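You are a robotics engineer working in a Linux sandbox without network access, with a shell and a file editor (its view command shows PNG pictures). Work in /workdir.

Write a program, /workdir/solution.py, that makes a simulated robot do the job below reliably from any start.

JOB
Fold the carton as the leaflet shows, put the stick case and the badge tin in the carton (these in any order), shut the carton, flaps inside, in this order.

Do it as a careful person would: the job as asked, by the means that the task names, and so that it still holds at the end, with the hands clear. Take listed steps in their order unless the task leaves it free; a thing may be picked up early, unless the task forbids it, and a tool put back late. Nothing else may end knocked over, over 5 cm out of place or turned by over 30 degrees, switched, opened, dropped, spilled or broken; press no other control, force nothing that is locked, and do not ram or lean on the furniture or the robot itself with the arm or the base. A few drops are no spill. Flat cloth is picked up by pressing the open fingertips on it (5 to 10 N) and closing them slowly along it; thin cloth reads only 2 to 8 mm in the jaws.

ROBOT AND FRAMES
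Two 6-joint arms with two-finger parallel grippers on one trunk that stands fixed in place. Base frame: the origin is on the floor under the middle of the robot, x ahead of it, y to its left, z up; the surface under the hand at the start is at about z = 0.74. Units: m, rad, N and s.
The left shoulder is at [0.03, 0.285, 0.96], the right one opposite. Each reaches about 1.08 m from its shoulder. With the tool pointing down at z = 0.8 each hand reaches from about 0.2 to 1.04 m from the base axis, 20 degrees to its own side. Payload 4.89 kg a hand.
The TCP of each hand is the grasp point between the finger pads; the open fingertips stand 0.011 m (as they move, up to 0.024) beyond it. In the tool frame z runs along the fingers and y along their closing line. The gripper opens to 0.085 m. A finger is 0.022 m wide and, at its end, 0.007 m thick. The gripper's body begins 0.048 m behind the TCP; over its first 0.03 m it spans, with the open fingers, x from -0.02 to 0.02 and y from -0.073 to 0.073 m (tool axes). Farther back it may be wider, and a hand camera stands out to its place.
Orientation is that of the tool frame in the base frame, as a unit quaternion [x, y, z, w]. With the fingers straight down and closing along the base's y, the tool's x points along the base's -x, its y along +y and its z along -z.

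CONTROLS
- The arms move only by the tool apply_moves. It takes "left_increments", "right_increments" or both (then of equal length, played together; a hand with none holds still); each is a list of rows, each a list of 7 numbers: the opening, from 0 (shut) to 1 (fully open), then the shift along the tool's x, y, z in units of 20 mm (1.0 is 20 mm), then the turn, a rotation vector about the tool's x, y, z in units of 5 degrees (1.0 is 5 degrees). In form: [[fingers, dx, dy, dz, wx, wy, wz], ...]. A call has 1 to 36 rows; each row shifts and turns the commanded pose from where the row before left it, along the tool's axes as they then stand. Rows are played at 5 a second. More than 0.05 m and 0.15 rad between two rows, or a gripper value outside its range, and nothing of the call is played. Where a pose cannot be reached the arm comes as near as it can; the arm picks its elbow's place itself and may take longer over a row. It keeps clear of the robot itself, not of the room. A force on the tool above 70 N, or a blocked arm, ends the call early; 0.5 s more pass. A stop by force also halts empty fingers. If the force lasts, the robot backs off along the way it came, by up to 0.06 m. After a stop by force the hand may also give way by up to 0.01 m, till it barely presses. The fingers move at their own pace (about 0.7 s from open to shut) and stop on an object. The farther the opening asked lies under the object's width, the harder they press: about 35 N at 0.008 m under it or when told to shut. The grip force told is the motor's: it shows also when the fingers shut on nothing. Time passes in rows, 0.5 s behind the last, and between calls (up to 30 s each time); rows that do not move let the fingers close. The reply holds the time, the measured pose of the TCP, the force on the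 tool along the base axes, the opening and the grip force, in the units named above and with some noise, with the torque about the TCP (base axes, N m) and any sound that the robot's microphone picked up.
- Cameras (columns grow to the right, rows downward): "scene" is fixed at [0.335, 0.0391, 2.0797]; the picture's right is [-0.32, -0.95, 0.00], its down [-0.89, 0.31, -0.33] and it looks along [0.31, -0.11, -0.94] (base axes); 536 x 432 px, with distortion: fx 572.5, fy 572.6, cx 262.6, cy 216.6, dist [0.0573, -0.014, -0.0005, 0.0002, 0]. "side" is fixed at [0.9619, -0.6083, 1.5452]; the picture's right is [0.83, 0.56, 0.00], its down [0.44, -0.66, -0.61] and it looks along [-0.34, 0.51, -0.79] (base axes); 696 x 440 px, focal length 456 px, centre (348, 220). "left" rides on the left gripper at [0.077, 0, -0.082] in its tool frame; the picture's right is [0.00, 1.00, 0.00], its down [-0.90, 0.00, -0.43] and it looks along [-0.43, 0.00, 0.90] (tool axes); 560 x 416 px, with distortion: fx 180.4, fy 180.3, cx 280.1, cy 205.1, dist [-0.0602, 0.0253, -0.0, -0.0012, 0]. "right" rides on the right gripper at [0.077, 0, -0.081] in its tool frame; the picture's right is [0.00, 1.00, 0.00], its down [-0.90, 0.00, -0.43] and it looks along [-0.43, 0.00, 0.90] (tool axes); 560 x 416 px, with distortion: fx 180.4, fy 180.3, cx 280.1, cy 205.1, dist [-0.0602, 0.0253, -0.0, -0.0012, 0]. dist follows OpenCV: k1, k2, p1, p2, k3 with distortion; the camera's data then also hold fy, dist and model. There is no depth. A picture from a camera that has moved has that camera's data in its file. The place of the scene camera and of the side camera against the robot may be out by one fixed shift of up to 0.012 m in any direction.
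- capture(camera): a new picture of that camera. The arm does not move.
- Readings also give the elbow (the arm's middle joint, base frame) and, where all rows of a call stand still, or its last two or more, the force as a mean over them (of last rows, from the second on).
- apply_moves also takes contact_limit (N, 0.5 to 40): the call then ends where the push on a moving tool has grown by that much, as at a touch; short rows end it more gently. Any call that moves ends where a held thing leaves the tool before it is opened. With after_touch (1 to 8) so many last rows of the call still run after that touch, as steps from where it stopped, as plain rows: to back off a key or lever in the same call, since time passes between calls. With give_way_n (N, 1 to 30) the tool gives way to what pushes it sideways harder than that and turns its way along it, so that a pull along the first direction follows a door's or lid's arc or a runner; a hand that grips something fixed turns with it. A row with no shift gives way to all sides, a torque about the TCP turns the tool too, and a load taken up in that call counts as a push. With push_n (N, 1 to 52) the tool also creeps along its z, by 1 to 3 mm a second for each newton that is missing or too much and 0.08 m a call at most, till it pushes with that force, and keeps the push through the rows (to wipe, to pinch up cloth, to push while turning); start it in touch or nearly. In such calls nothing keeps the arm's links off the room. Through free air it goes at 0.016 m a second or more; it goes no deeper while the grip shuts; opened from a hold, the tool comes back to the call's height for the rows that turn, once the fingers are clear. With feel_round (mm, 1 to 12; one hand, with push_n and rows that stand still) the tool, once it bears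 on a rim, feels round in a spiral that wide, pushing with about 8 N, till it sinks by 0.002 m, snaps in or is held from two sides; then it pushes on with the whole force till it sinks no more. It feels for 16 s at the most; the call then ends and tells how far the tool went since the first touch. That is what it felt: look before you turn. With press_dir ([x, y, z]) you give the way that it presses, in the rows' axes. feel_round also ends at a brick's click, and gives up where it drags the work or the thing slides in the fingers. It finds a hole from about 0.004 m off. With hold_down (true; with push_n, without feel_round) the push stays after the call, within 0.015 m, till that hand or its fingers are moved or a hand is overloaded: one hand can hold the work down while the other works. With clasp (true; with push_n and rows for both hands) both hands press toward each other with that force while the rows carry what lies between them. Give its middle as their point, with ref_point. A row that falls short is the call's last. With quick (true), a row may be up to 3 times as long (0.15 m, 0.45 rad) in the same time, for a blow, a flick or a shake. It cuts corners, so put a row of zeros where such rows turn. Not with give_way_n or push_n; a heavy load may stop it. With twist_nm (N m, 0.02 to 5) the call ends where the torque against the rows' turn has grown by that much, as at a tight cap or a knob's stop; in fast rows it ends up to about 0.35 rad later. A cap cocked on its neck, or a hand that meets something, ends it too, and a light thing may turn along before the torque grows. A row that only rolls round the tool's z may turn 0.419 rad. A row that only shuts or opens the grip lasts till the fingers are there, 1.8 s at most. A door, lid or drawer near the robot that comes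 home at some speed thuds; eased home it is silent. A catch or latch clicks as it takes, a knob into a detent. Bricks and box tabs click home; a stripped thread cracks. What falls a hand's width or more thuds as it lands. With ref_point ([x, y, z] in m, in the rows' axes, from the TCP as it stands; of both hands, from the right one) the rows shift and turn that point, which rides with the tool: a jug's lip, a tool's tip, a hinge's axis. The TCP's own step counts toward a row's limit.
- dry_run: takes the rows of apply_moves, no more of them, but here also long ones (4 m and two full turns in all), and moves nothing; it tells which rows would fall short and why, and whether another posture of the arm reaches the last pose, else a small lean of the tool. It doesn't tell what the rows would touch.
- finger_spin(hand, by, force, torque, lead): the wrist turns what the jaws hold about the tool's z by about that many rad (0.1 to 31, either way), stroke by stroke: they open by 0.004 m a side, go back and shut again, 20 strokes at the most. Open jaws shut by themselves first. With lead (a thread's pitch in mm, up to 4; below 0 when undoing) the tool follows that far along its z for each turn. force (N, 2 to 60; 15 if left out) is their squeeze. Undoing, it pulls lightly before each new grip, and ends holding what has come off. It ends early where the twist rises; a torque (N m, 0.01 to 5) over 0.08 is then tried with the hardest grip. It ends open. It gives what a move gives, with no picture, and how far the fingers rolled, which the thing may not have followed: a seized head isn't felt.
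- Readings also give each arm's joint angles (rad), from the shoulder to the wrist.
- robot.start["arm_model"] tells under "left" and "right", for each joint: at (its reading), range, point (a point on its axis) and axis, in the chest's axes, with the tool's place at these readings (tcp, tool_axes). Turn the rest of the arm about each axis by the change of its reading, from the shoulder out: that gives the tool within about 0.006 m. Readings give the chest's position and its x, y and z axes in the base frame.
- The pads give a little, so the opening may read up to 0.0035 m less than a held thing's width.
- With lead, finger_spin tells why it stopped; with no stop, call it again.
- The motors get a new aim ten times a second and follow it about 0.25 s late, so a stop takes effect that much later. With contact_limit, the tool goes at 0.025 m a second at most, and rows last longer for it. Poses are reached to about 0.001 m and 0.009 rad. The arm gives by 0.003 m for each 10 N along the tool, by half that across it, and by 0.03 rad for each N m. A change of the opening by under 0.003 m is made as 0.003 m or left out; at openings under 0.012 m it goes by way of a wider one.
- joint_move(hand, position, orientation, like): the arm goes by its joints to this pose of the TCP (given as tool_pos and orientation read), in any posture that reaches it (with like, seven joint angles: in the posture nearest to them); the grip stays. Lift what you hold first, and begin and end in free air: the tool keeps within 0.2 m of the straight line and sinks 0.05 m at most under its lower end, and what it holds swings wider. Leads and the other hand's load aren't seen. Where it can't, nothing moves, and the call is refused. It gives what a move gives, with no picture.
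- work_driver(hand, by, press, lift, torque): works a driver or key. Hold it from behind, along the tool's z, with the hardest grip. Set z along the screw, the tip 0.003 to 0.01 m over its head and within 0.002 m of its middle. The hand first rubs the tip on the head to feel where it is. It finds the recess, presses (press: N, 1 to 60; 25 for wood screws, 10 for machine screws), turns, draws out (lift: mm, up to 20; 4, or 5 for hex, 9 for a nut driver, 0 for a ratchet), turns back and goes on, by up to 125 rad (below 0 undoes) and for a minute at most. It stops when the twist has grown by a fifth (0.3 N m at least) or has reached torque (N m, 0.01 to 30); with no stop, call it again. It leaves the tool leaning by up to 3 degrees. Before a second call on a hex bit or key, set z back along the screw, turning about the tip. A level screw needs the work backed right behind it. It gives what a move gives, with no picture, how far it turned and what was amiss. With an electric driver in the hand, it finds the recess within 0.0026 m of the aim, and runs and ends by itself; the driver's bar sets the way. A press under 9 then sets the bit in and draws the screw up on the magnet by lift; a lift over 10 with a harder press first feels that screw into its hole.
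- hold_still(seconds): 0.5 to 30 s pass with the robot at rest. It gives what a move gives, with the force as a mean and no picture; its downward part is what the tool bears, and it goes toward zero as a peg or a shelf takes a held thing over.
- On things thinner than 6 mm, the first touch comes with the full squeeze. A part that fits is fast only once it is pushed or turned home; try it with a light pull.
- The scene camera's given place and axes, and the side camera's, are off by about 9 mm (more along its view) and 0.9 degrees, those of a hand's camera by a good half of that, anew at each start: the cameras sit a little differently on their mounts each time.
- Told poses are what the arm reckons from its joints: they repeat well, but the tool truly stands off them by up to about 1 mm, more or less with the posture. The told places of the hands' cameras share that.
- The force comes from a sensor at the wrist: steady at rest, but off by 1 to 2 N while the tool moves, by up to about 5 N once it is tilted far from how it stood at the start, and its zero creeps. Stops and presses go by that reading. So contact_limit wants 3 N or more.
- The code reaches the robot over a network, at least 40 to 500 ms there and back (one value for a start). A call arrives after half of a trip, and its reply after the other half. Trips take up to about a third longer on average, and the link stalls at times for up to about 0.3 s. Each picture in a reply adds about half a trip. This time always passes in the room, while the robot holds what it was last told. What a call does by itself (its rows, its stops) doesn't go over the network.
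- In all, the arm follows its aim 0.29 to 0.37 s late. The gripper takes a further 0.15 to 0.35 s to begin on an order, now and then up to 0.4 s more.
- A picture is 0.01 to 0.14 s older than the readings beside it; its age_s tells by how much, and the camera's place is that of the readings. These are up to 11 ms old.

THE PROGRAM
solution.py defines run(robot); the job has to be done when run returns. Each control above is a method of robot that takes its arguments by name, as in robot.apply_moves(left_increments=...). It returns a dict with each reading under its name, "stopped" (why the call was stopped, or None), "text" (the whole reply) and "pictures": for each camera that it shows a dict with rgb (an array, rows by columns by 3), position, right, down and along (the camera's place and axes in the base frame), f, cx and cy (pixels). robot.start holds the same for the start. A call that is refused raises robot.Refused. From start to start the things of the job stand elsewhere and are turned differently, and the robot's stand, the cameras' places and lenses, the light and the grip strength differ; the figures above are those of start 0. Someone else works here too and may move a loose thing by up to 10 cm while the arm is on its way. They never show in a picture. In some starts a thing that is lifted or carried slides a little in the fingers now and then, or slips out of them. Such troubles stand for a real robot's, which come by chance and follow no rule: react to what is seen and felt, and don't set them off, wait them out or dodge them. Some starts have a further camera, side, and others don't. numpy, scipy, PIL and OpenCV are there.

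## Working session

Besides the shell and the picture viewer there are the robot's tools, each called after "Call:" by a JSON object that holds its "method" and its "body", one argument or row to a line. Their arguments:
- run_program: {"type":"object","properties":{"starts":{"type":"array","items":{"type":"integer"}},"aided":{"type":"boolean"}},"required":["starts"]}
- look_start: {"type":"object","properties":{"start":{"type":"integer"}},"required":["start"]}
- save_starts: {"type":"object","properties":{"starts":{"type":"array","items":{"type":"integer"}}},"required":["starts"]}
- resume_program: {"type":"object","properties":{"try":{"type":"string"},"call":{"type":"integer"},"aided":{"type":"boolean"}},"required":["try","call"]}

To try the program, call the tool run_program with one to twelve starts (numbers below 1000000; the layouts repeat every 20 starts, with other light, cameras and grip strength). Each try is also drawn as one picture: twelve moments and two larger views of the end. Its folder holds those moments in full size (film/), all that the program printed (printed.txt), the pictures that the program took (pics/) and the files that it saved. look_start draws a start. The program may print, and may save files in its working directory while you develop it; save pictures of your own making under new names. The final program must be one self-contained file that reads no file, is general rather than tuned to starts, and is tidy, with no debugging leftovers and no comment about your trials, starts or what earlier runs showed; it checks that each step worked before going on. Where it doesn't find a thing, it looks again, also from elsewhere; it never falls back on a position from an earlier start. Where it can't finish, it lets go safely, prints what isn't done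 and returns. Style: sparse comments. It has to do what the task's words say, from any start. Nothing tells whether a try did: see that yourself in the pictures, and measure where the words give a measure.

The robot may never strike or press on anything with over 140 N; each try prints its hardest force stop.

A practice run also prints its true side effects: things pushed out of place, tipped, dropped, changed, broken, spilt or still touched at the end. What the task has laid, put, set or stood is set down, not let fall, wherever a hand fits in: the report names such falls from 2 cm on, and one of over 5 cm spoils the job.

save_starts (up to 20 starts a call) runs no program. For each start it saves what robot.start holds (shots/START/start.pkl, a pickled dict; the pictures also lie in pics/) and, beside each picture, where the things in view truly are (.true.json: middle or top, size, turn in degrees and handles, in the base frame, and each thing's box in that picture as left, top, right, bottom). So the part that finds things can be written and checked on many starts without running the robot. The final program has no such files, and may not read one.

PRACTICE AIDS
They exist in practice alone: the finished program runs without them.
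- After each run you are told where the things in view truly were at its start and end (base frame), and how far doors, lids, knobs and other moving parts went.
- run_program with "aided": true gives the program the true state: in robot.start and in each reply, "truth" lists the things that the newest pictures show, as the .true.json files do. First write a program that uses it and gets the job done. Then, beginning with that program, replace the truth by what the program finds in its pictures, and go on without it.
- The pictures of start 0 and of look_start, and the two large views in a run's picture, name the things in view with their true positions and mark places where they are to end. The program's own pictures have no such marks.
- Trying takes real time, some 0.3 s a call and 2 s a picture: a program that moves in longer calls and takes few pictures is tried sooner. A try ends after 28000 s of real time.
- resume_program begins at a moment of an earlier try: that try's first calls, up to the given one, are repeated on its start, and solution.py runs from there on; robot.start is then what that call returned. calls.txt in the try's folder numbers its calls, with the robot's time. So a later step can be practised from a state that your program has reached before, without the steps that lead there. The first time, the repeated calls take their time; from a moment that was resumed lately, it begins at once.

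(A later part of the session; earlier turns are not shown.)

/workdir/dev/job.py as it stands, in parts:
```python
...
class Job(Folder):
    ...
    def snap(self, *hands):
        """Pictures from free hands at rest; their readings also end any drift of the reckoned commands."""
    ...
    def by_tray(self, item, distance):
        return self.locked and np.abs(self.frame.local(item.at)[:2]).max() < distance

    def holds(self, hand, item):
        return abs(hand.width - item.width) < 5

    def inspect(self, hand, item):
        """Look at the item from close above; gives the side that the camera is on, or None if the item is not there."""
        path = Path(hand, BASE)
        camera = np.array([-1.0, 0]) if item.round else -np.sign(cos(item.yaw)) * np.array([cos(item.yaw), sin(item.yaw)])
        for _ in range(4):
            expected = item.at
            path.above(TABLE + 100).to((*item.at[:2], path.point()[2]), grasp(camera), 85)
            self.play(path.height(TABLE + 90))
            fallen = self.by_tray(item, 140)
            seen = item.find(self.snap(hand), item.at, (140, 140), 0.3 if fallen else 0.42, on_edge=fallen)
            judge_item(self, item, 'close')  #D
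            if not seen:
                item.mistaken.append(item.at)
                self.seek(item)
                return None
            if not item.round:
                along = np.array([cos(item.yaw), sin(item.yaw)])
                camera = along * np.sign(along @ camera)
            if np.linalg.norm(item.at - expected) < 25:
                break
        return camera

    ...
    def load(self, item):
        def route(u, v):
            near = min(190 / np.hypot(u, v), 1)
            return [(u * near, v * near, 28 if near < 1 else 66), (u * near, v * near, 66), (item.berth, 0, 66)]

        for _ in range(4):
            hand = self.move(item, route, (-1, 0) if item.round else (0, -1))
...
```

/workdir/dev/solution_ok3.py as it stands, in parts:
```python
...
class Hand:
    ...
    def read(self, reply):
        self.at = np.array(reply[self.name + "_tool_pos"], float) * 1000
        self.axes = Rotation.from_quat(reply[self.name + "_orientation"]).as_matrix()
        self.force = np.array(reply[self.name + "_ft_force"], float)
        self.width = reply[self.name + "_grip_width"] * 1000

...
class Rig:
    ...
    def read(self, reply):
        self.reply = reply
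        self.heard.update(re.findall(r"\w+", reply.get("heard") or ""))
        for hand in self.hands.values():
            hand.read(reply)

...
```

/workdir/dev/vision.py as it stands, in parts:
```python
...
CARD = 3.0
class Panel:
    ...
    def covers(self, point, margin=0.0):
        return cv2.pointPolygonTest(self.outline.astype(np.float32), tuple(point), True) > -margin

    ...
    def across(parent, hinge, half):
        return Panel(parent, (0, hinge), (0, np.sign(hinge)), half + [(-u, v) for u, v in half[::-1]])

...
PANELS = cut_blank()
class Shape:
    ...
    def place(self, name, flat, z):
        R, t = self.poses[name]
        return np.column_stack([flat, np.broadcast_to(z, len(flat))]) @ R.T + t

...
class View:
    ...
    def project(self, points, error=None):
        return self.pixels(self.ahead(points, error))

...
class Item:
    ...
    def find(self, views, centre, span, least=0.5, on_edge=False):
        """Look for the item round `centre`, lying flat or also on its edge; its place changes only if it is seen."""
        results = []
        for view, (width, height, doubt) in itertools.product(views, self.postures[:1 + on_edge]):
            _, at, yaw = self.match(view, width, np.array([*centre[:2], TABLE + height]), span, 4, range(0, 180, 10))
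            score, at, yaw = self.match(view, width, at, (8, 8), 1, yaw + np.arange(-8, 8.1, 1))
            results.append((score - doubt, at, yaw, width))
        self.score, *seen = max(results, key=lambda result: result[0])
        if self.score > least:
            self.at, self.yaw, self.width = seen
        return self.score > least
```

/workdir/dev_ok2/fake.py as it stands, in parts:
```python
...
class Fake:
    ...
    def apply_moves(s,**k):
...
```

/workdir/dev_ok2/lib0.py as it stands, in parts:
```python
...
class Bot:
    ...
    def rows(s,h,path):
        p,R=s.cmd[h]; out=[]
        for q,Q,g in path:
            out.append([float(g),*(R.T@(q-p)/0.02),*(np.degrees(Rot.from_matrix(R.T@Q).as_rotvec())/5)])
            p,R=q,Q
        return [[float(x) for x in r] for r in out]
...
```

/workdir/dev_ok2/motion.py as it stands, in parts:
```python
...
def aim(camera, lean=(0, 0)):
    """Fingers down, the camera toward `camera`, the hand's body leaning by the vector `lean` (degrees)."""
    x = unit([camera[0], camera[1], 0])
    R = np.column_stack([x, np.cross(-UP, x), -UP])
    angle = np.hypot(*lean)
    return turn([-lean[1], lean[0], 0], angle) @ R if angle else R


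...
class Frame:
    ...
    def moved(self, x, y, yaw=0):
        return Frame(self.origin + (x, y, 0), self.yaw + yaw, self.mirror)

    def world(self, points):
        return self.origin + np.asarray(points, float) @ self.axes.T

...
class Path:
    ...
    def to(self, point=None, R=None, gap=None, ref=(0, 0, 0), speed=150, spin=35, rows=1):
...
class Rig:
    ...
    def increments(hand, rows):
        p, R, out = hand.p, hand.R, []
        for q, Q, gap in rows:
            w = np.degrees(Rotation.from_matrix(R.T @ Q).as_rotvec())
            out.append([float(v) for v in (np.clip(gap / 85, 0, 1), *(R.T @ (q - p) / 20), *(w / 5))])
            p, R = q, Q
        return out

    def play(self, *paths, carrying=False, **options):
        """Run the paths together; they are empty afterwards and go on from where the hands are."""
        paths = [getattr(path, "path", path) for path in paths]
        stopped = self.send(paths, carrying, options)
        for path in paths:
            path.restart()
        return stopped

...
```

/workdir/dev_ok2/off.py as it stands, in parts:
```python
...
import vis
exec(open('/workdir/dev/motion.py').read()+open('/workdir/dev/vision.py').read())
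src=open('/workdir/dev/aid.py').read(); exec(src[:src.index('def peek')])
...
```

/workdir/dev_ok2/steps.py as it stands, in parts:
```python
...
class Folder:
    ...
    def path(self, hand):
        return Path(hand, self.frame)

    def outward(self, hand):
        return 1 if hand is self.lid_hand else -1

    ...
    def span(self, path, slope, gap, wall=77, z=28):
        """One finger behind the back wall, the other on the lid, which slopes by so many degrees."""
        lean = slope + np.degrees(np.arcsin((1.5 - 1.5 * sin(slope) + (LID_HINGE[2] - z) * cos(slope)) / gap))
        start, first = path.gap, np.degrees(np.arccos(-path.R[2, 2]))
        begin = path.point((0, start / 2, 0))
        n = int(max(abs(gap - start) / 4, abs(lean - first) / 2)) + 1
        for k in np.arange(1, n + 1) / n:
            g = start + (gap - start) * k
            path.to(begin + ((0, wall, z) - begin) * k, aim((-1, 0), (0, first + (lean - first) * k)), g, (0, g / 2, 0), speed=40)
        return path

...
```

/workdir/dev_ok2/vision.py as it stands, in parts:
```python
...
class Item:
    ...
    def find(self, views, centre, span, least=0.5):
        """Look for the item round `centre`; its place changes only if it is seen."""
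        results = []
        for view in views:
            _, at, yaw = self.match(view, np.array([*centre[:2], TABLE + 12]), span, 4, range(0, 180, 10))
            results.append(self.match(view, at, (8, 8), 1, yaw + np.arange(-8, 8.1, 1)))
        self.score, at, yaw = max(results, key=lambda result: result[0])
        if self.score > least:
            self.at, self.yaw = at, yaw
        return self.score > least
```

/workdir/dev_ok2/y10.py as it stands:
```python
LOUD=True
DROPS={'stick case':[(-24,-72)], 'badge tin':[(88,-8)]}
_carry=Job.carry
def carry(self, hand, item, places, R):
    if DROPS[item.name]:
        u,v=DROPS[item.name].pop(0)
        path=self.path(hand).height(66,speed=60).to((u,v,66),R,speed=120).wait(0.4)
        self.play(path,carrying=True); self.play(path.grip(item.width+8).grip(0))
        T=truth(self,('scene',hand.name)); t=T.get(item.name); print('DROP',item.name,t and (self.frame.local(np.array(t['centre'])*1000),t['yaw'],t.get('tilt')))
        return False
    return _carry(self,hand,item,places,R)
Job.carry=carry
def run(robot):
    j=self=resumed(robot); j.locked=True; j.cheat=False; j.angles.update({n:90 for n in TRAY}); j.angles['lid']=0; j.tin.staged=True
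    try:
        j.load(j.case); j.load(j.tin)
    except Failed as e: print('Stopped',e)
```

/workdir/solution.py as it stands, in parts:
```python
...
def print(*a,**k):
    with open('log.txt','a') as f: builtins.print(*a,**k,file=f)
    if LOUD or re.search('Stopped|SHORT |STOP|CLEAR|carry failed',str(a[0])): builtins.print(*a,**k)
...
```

```bash
cd /workdir; grep -h "grip w" runs/05[89]*/log.txt runs/06[0-5]*/log.txt | awk '{print $3}' | sort -n | uniq -c | tr '\n' ';'; echo; grep -h "pinch w" runs/06[0-5]*/log.txt | awk '{print $3}' | sort -n | tr '\n' ' '
python3 - <<'E'
p='dev/vision.py'; s=open(p).read()
s=s.replace("results.append((score - doubt, at, yaw, width))\n        self.score, *seen = max","results.append((score - doubt, at, yaw))\n        self.score, at, yaw = max")
s=s.replace("self.at, self.yaw, self.width = seen","self.at, self.yaw = at, yaw")
open(p,'w').write(s)
p='dev/job.py'; s=open(p).read()
s=s.replace("""            fallen = self.by_tray(item, 140)
            seen = item.find(self.snap(hand), item.at, (140, 140), 0.3 if fallen else 0.42, on_edge=fallen)
""","""            seen = item.find(self.snap(hand), item.at, (140, 140), 0.3 if self.by_tray(item, 140) else 0.42, self.locked)
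""")
s=s.replace("return abs(hand.width - item.width) < 5","return any(abs(hand.width - width) < 5 for width, _, _ in item.postures)")
open(p,'w').write(s)
E
./mk y10.py
```

```text
      3 0.0;      1 39.4;      9 39.9;     25 40.0;      3 40.1;      2 40.3;      2 40.5;      1 50.3;      2 50.4;      1 50.5;      8 50.7;      3 50.8;     11 50.9;      4 51.1;     11 51.2;      6 51.3;
9.1 9.2 9.3 9.5 9.5 9.6 9.6 9.6 9.6 9.6 9.6 9.6 10.0 10.4 10.4 
```

Call:
{"method": "resume_program", "body": {
  "try": "065_start39",
  "call": 283,
  "aided": true
}}

```text
start 39: the program ran to its end; ended at 1439 s after 514 calls; force stops 0; side effects: badge tin was let fall 4 cm into its place; picture: runs/072_start39/film.png
truly, at the start (base frame, m): carton middle [0.676, -0.133, 0.741], turned 31.0 degrees; stick case middle [0.592, -0.422, 0.748], turned -115.0 degrees; carton inside top [0.675, -0.131, 0.743], turned 31.0 degrees; badge tin middle [0.751, 0.154, 0.748], turned -24.0 degrees; carton left front ear middle [0.637, -0.275, 0.741], turned to -0.0 degrees (shut 90.0, open 0.0); carton right lid wing middle [0.656, 0.087, 0.741], turned to 0.0 degrees (shut 90.0, open 0.0); carton lid flap middle [0.529, 0.114, 0.741], turned to 0.0 degrees (shut 90.0, open 0.0); carton inner wall middle [0.755, -0.266, 0.741], turned to 0.0 degrees (shut 90.0, open 0.0); carton lid middle [0.575, 0.036, 0.741], turned to 0.0 degrees (shut 90.0, open 0.0); carton left side middle [0.585, -0.187, 0.741], turned to -0.0 degrees (shut 90.0, open 0.0); carton wall top middle [0.741, -0.243, 0.741], turned to -0.0 degrees (shut 90.0, open 0.0); carton front wall middle [0.727, -0.219, 0.741], turned to -0.0 degrees (shut 90.0, open 0.0); carton right back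 ear middle [0.715, 0.007, 0.741], turned to 0.0 degrees (shut 90.0, open 0.0); carton left lid wing middle [0.492, -0.01, 0.741], turned to 0.0 degrees (shut 90.0, open 0.0); carton back wall middle [0.624, -0.046, 0.741], turned to -0.0 degrees (shut 90.0, open 0.0); carton left back ear middle [0.534, -0.101, 0.741], turned to 0.0 degrees (shut 90.0, open 0.0)
truly, at the end (base frame, m): carton middle [0.611, -0.106, 0.741], turned -2.0 degrees; stick case middle [0.588, -0.108, 0.763], turned -92.0 degrees; carton inside top [0.611, -0.105, 0.743], turned -2.0 degrees; badge tin middle [0.645, -0.104, 0.751], turned -4.0 degrees; carton lid flap middle [0.618, 0.138, 0.856], turned to 53.1 degrees (shut 90.0, open 0.0); carton wall top middle [0.609, -0.18, 0.79], turned to 89.2 degrees (shut 90.0, open 0.0); carton front wall middle [0.609, -0.183, 0.766], turned to 89.4 degrees (shut 90.0, open 0.0); carton inner wall middle [0.609, -0.176, 0.766], turned to 89.9 degrees (shut 90.0, open 0.0); carton left front ear middle [0.557, -0.178, 0.766], turned to 89.6 degrees (shut 90.0, open 0.0); carton left lid wing middle [0.539, 0.07, 0.819], turned to 91.0 degrees (shut 90.0, open 0.0); carton lid middle [0.616, 0.074, 0.801], turned to -1.1 degrees (shut 90.0, open 0.0); carton left side middle [0.529, -0.104, 0.766], turned to 89.2 degrees (shut 90.0, open 0.0); carton right lid wing middle [0.693, 0.065, 0.819], turned to 90.7 degrees (shut 90.0, open 0.0); carton right side middle [0.693, -0.109, 0.766], turned to 89.2 degrees (shut 90.0, open 0.0); carton left back ear middle [0.558, -0.029, 0.766], turned to 83.6 degrees (shut 90.0, open 0.0); carton right back ear middle [0.668, -0.032, 0.766], turned to 83.6 degrees (shut 90.0, open 0.0)
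truly, parts that move: carton left front ear turns from 90 (shut) to 0 (open) degrees: -0 at the start, -0 to 90.3 on the way, 89.6 at the end; carton right lid wing turns from 90 (shut) to 0 (open) degrees: 0 at the start, 0 to 95.3 on the way, 90.7 at the end; carton lid flap turns from 90 (shut) to 0 (open) degrees: 0 at the start, 0 to 53.2 on the way, 53.1 at the end; carton inner wall turns from 90 (shut) to 0 (open) degrees: 0 at the start, 0 to 89.9 on the way, 89.9 at the end; carton lid turns from 90 (shut) to 0 (open) degrees: 0 at the start, -1.1 to 0 on the way, -1.1 at the end; carton left side turns from 90 (shut) to 0 (open) degrees: -0 at the start, -0 to 89.3 on the way, 89.2 at the end; carton wall top turns from 90 (shut) to 0 (open) degrees: -0 at the start, -0 to 89.6 on the way, 89.2 at the end; carton front wall turns from 90 (shut) to 0 (open) degrees: -0 at the start, -0 to 90.6 on the way, 89.4 at the end
DROP stick case (88, -10) ((array([108., -16.,  20.]), -87.0, 90), array([-2., -2.,  0.]))
    carry failed 54.0
  -> ok 84 s ((array([-25.,  -1.,  23.]), -90.0, 90), array([-2., -2.,  0.]))
DROP stick case (80, -10) ((array([79.,  2., 69.]), -90.0, 91), array([-2., -2.,  0.]))
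    carry failed 54.0
  -> ok 179 s ((array([-25.,  -4.,  11.]), -92.0, 180), array([-2., -2.,  0.]))
DROP stick case (66, -10) ((array([ 56., -17.,  23.]), -93.0, 90), array([-2., -2.,  0.]))
    carry failed 54.0
  -> ok 80 s ((array([-24.,  -5.,  23.]), -92.0, 90), array([-2., -2.,  0.]))
DROP badge tin (80, -8) ((array([31., -8., 11.]), -155.0, 180), array([-2., -2.,  0.]))
    carry failed 65.3
  -> ok 70 s ((array([35., -0., 11.]), -157.0, 180), array([-1., -2.,  0.]))
DROP badge tin (90, -8) ((array([160.,  -4.,   8.]), -28.0, 0), array([-2., -2.,  0.]))
    carry failed 65.5
  -> ok 54 s ((array([36., -0., 11.]), -29.0, 0), array([-2., -2.,  0.]))
DROP badge tin (64, -8) ((array([15., -9., 11.]), -156.0, 180), array([-2., -2.,  0.]))
    carry failed 65.3
  -> ok 66 s ((array([31.,  1., 11.]), -158.0, 180), array([-2., -2.,  0.]))
DROP badge tin (38, -62) ((array([ 32., -15.,  11.]), 155.0, 0), array([-1., -2.,  0.]))
    carry failed 65.3
  -> ok 136 s ((array([33., -4., 11.]), 152.0, 0), array([-2., -2.,  0.]))
DROP badge tin (38, -82) ((array([  33., -144.,    8.]), -159.0, 180), array([-2., -2.,  0.]))
    carry failed 65.3
  -> ok 51 s ((array([42.,  0., 11.]), -160.0, 180), array([-1., -2.,  0.]))
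DROP badge tin (5, -8) ((array([20., -2., 11.]), -2.0, 0), array([-2., -2.,  0.]))
    carry failed 65.5
  -> ok 65 s ((array([32.,  1., 11.]), -4.0, 0), array([-2., -2.,  0.]))
```

```bash
cd /workdir; grep -v drift runs/072_start39/log.txt | cut -c1-160 | tail -62
```

```text
[look q 0.92] t=1090 #94 err [1.6 2.2 0.1] at [ 611. -112.] -1.8  
[badge tin close] score 0.84 err [ 1.4 -0.3  4. ] 
    grip w 50.9 32 N
[look q 0.91] t=1120 #98 err [1.6 1.9 0. ] at [ 611. -112.] -1.8  
[badge tin loaded] score 0.78 err [ 3.3 -0.1  1. ] 
[badge tin close] score 0.79 err [ 3.3 -0.1  1. ] 
    grip w 50.9 32 N
DROP badge tin (64, -8)
    carry failed 65.3
[look q 0.92] t=1145 #106 err [1.7 2.2 0.1] at [ 611. -112.] -1.8  
[badge tin close] score 0.82 err [6.4 0.6 1. ] 
    dislodge [13.3 -8.5 12. ] [0. 1. 0.] 20.185537137897068
[look q 0.90] t=1159 #109 err [ 1.6  2.2 -0. ] at [ 611. -112.] -1.8  
[badge tin close] score 0.83 err [ 6.4 -0.4  1. ] 
    grip w 50.9 32 N
[look q 0.90] t=1186 #113 err [ 1.6  2.1 -0.1] at [ 611. -112.] -1.8  
[badge tin loaded] score 0.82 err [ 0.7 -0.3  1. ] 
[badge tin close] score 0.78 err [ 2.7 -0.3  1. ] 
    grip w 51.1 31 N
DROP badge tin (38, -62)
    carry failed 65.3
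[look q 0.90] t=1210 #121 err [1.9 2.2 0.3] at [ 611. -111.] -2.1  
[badge tin close] score 0.79 err [ 5.3 -1.   1. ] 
    dislodge [ 28.9 -17.1  12. ] [-1. -0. -0.] 20.185919649576217
[look q 0.90] t=1224 #124 err [1.5 2.1 0.3] at [ 611. -111.] -2.1  
[badge tin close] score 0.80 err [4.3 0.  1. ] 
[badge tin close] score 0.80 err [4.3 0.  1. ] 
    dislodge [ 28.3 -16.   12. ] [-1. -0. -0.] 20.18582403332011
[look q 0.91] t=1248 #128 err [1.7 2.  0.3] at [ 611. -111.] -2.1  
[badge tin close] score 0.79 err [4.3 0.  1. ] 
[badge tin close] score 0.79 err [5.3 0.  1. ] 
    dislodge [ 29.1 -15.9  12. ] [-1. -0. -0.] 20.28587183518609
[look q 0.92] t=1271 #132 err [1.7 2.1 0.3] at [ 611. -111.] -2.1  
[badge tin close] score 0.80 err [4.3 0.  1. ] 
[badge tin close] score 0.80 err [4.3 0.  1. ] 
    dislodge [ 28.1 -16.1  12. ] [-1. -0. -0.] 20.085489321069065
[look q 0.91] t=1294 #136 err [1.6 2.1 0.4] at [ 611. -111.] -2.2  
[badge tin close] score 0.80 err [3.3 0.  1. ] 
    grip w 50.9 32 N
[look q 0.91] t=1322 #140 err [1.6 2.  0.3] at [ 611. -107.] -1.8  
[badge tin loaded] score 0.80 err [ 3.3 -0.3  1. ] 
[badge tin close] score 0.80 err [ 3.3 -0.3  1. ] 
    grip w 50.4 32 N
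DROP badge tin (38, -82)
    carry failed 65.3
[look q 0.92] t=1345 #148 err [1.8 2.1 0.5] at [ 611. -107.] -1.8  
[badge tin close] score 0.51 err [-5.2  1.5  4. ] 
    grip w 51.1 32 N
[look q 0.92] t=1373 #152 err [1.5 2.4 0.3] at [ 611. -106.] -1.8 efr=90 
[badge tin loaded] score 0.77 err [ 3.9 -0.2  1. ] 
[badge tin close] score 0.80 err [ 1.9 -0.2  1. ] 
    grip w 51.1 32 N
DROP badge tin (5, -8)
    carry failed 65.5
[look q 0.90] t=1396 #160 err [1.4 2.2 0.3] at [ 611. -106.] -1.8  
[badge tin close] score 0.83 err [ 5. -1.  1.] 
    dislodge [17.3 -3.3 12. ] [-1. -0. -0.] 20.385489319682552
[look q 0.89] t=1410 #163 err [1.6 2.  0.2] at [ 611. -106.] -1.8  
[badge tin close] score 0.83 err [ 4. -1.  1.] 
    grip w 51.1 32 N
[look q 0.91] t=1438 #167 err [1.7 1.8 0.3] at [ 611. -106.] -1.8  
[badge tin loaded] score 0.81 err [ 4.3 -0.7  1. ] 
```

```bash
cd /workdir; python3 - <<'E'
p='dev/job.py'; s=open(p).read()
s=s.replace("""            near = min(190 / np.hypot(u, v), 1)
            return [(u * near, v * near, 28 if near < 1 else 66), (u * near, v * near, 66), (item.berth, 0, 66)]
""","""            near = min(190 / np.hypot(u, v), 1)
            rise = [(u * near, v * near, z) for z in (28 if near < 1 else 66, 66)]
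            return rise + [(item.berth, 0, z) for z in (66, 65, 52)]
""")
open(p,'w').write(s)
E
./final; awk 'length>128{print FILENAME": "FNR": "length": "$0}' solution.py
```

```text
1292 solution.py
solution.py: 210: 137:             self.read(self.robot.apply_moves(**{h.name + "_increments": self.increments(h, r[:36]) for h, r in todo.items()}, **options))
solution.py: 265: 129:         "inner": across("top", -131.4, [(78.7, -131.4), (75.7, -177.9), (60, -177.9), (58, -180.7), (29, -180.7), (27, -177.9)]),
solution.py: 273: 139:             ("front ear", ("side", s), (105, -73.2), (0, -1), [(83.5, -73.2), (83.5, -132.8), (119, -132.8), (128, -113.5), (128, -73.2)]),
solution.py: 274: 131:             ("back ear", ("side", s), (105, 73.1), (0, 1), [(83.5, 73.1), (83.5, 129.8), (118.5, 129.8), (128, 111), (128, 73.1)]),
solution.py: 275: 134:             ("wing", "lid", (77, 196), (1, 0), [(77, 131.6), (88, 134.5), (104.5, 153.3), (116.4, 176), (116.4, 245.4), (77, 261.3)]),
solution.py: 337: 133:         self.focal, self.centre = np.array([picture["f"], picture.get("fy", picture["f"])]), np.array([picture["cx"], picture["cy"]])
solution.py: 446: 133:             parts = [np.sum((view.project(moved.world(e.places + swung[e.found]), errors.get(view.camera)) - e.pixels) * e.normal, 1)
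solution.py: 448: 136:             return np.concatenate(parts + [e * (0.1, 0.1, 0.1, 0.5, 0.5, 0.5) for e in errors.values()] + [x[:3] * 0.02, x[3:n] * 0.15])
solution.py: 467: 135:     card = np.vstack([shape.place(name, grid[[panel.covers(p) for p in grid]].reshape(-1, 2), CARD) for name, panel in PANELS.items()])
solution.py: 529: 130:         return np.maximum(np.clip(-view.blue / 0.25 + glare / 0.2 - 0.4, 0, 1) * (view.green < 0.3) * (view.light > 0.2), on_card)
solution.py: 548: 157:             score = sum(cv2.matchTemplate(image, (mask / mask.sum()).astype(np.float32), cv2.TM_CCORR) for image, mask in ((colour, body), (bare, ring))) - 1
solution.py: 789: 130:             path.to(begin + ((0, wall, z) - begin) * k, aim((-1, 0), (0, first + (lean - first) * k)), g, (0, g / 2, 0), speed=40)
solution.py: 1070: 140:         self.play(*(self.path(hand).to((0, v, 70), aim((-1, 0)), 36).to((0, v, 8)).to((0, v, -2.5), speed=20) for hand, v in spots.items()))
solution.py: 1102: 132:                 self.play(*(self.path(hand).to((0, 50 + self.outward(hand) * 160, 110), R, 85) for hand in self.rig.hands.values()))
```

```bash
cd /workdir; python3 - <<'E'
def sub(p,*pairs):
    s=open(p).read()
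    for a,b in pairs:
        assert s.count(a)==1,(p,a,s.count(a))
        s=s.replace(a,b)
    open(p,'w').write(s)
sub('dev/motion.py',
('''            self.read(self.robot.apply_moves(**{h.name + "_increments": self.increments(h, r[:36]) for h, r in todo.items()}, **options))
''','''            moves = {hand.name + "_increments": self.increments(hand, rows[:36]) for hand, rows in todo.items()}
            self.read(self.robot.apply_moves(**moves, **options))
'''))
sub('dev/vision.py',
('''        "inner": across("top", -131.4, [(78.7, -131.4), (75.7, -177.9), (60, -177.9), (58, -180.7), (29, -180.7), (27, -177.9)]),
''','''        "inner": across("top", -131.4, [(78.7, -131.4), (75.7, -177.9), (60, -177.9),
                                        (58, -180.7), (29, -180.7), (27, -177.9)]),
'''),
('''            ("front ear", ("side", s), (105, -73.2), (0, -1), [(83.5, -73.2), (83.5, -132.8), (119, -132.8), (128, -113.5), (128, -73.2)]),
            ("back ear", ("side", s), (105, 73.1), (0, 1), [(83.5, 73.1), (83.5, 129.8), (118.5, 129.8), (128, 111), (128, 73.1)]),
            ("wing", "lid", (77, 196), (1, 0), [(77, 131.6), (88, 134.5), (104.5, 153.3), (116.4, 176), (116.4, 245.4), (77, 261.3)]),
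''','''            ("front ear", ("side", s), (105, -73.2), (0, -1),
             [(83.5, -73.2), (83.5, -132.8), (119, -132.8), (128, -113.5), (128, -73.2)]),
            ("back ear", ("side", s), (105, 73.1), (0, 1),
             [(83.5, 73.1), (83.5, 129.8), (118.5, 129.8), (128, 111), (128, 73.1)]),
            ("wing", "lid", (77, 196), (1, 0),
             [(77, 131.6), (88, 134.5), (104.5, 153.3), (116.4, 176), (116.4, 245.4), (77, 261.3)]),
'''),
('''        self.focal, self.centre = np.array([picture["f"], picture.get("fy", picture["f"])]), np.array([picture["cx"], picture["cy"]])
''','''        self.focal = np.array([picture["f"], picture.get("fy", picture["f"])])
        self.centre = np.array([picture["cx"], picture["cy"]])
'''),
('''            parts = [np.sum((view.project(moved.world(e.places + swung[e.found]), errors.get(view.camera)) - e.pixels) * e.normal, 1)
                     for view, e in zip(views, edges)]
            return np.concatenate(parts + [e * (0.1, 0.1, 0.1, 0.5, 0.5, 0.5) for e in errors.values()] + [x[:3] * 0.02, x[3:n] * 0.15])
''','''            parts = []
            for view, edge in zip(views, edges):
                pixels = view.project(moved.world(edge.places + swung[edge.found]), errors.get(view.camera))
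                parts.append(np.sum((pixels - edge.pixels) * edge.normal, 1))
            priors = [error * (0.1, 0.1, 0.1, 0.5, 0.5, 0.5) for error in errors.values()] + [x[:3] * 0.02, x[3:n] * 0.15]
            return np.concatenate(parts + priors)
'''),
('''    card = np.vstack([shape.place(name, grid[[panel.covers(p) for p in grid]].reshape(-1, 2), CARD) for name, panel in PANELS.items()])
''','''    card = np.vstack([shape.place(name, grid[[panel.covers(p) for p in grid]].reshape(-1, 2), CARD)
                      for name, panel in PANELS.items()])
'''),
('''        return np.maximum(np.clip(-view.blue / 0.25 + glare / 0.2 - 0.4, 0, 1) * (view.green < 0.3) * (view.light > 0.2), on_card)
''','''        orange = np.clip(-view.blue / 0.25 + glare / 0.2 - 0.4, 0, 1)
        return np.maximum(orange * (view.green < 0.3) * (view.light > 0.2), on_card)
'''),
('''            score = sum(cv2.matchTemplate(image, (mask / mask.sum()).astype(np.float32), cv2.TM_CCORR) for image, mask in ((colour, body), (bare, ring))) - 1
''','''            score = sum(cv2.matchTemplate(image, (mask / mask.sum()).astype(np.float32), cv2.TM_CCORR)
                        for image, mask in ((colour, body), (bare, ring))) - 1
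'''))
sub('dev/steps.py',
('''            g = start + (gap - start) * k
            path.to(begin + ((0, wall, z) - begin) * k, aim((-1, 0), (0, first + (lean - first) * k)), g, (0, g / 2, 0), speed=40)
''','''            g, R = start + (gap - start) * k, aim((-1, 0), (0, first + (lean - first) * k))
            path.to(begin + ((0, wall, z) - begin) * k, R, g, (0, g / 2, 0), speed=40)
'''))
sub('dev/job.py',
('''        self.play(*(self.path(hand).to((0, v, 70), aim((-1, 0)), 36).to((0, v, 8)).to((0, v, -2.5), speed=20) for hand, v in spots.items()))
''','''        self.play(*(self.path(hand).to((0, v, 70), aim((-1, 0)), 36).to((0, v, 8)).to((0, v, -2.5), speed=20)
                    for hand, v in spots.items()))
'''),
('''                self.play(*(self.path(hand).to((0, 50 + self.outward(hand) * 160, 110), R, 85) for hand in self.rig.hands.values()))
''','''                self.play(*(self.path(hand).to((0, 50 + self.outward(hand) * 160, 110), R, 85)
                            for hand in self.rig.hands.values()))
'''))
E
./final; awk 'length>128' solution.py | wc -l; grep -n "judge\|feel(\|Spy\|truth\|open(\|sys\." solution.py; grep -c "print(" solution.py; rm -rf dev_ok3; cp -r dev dev_ok3; cp solution.py dev/solution_v4.py
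```

```text
1306 solution.py
0
338:    """An undistorted picture whose colours are judged against the table's."""
1
```

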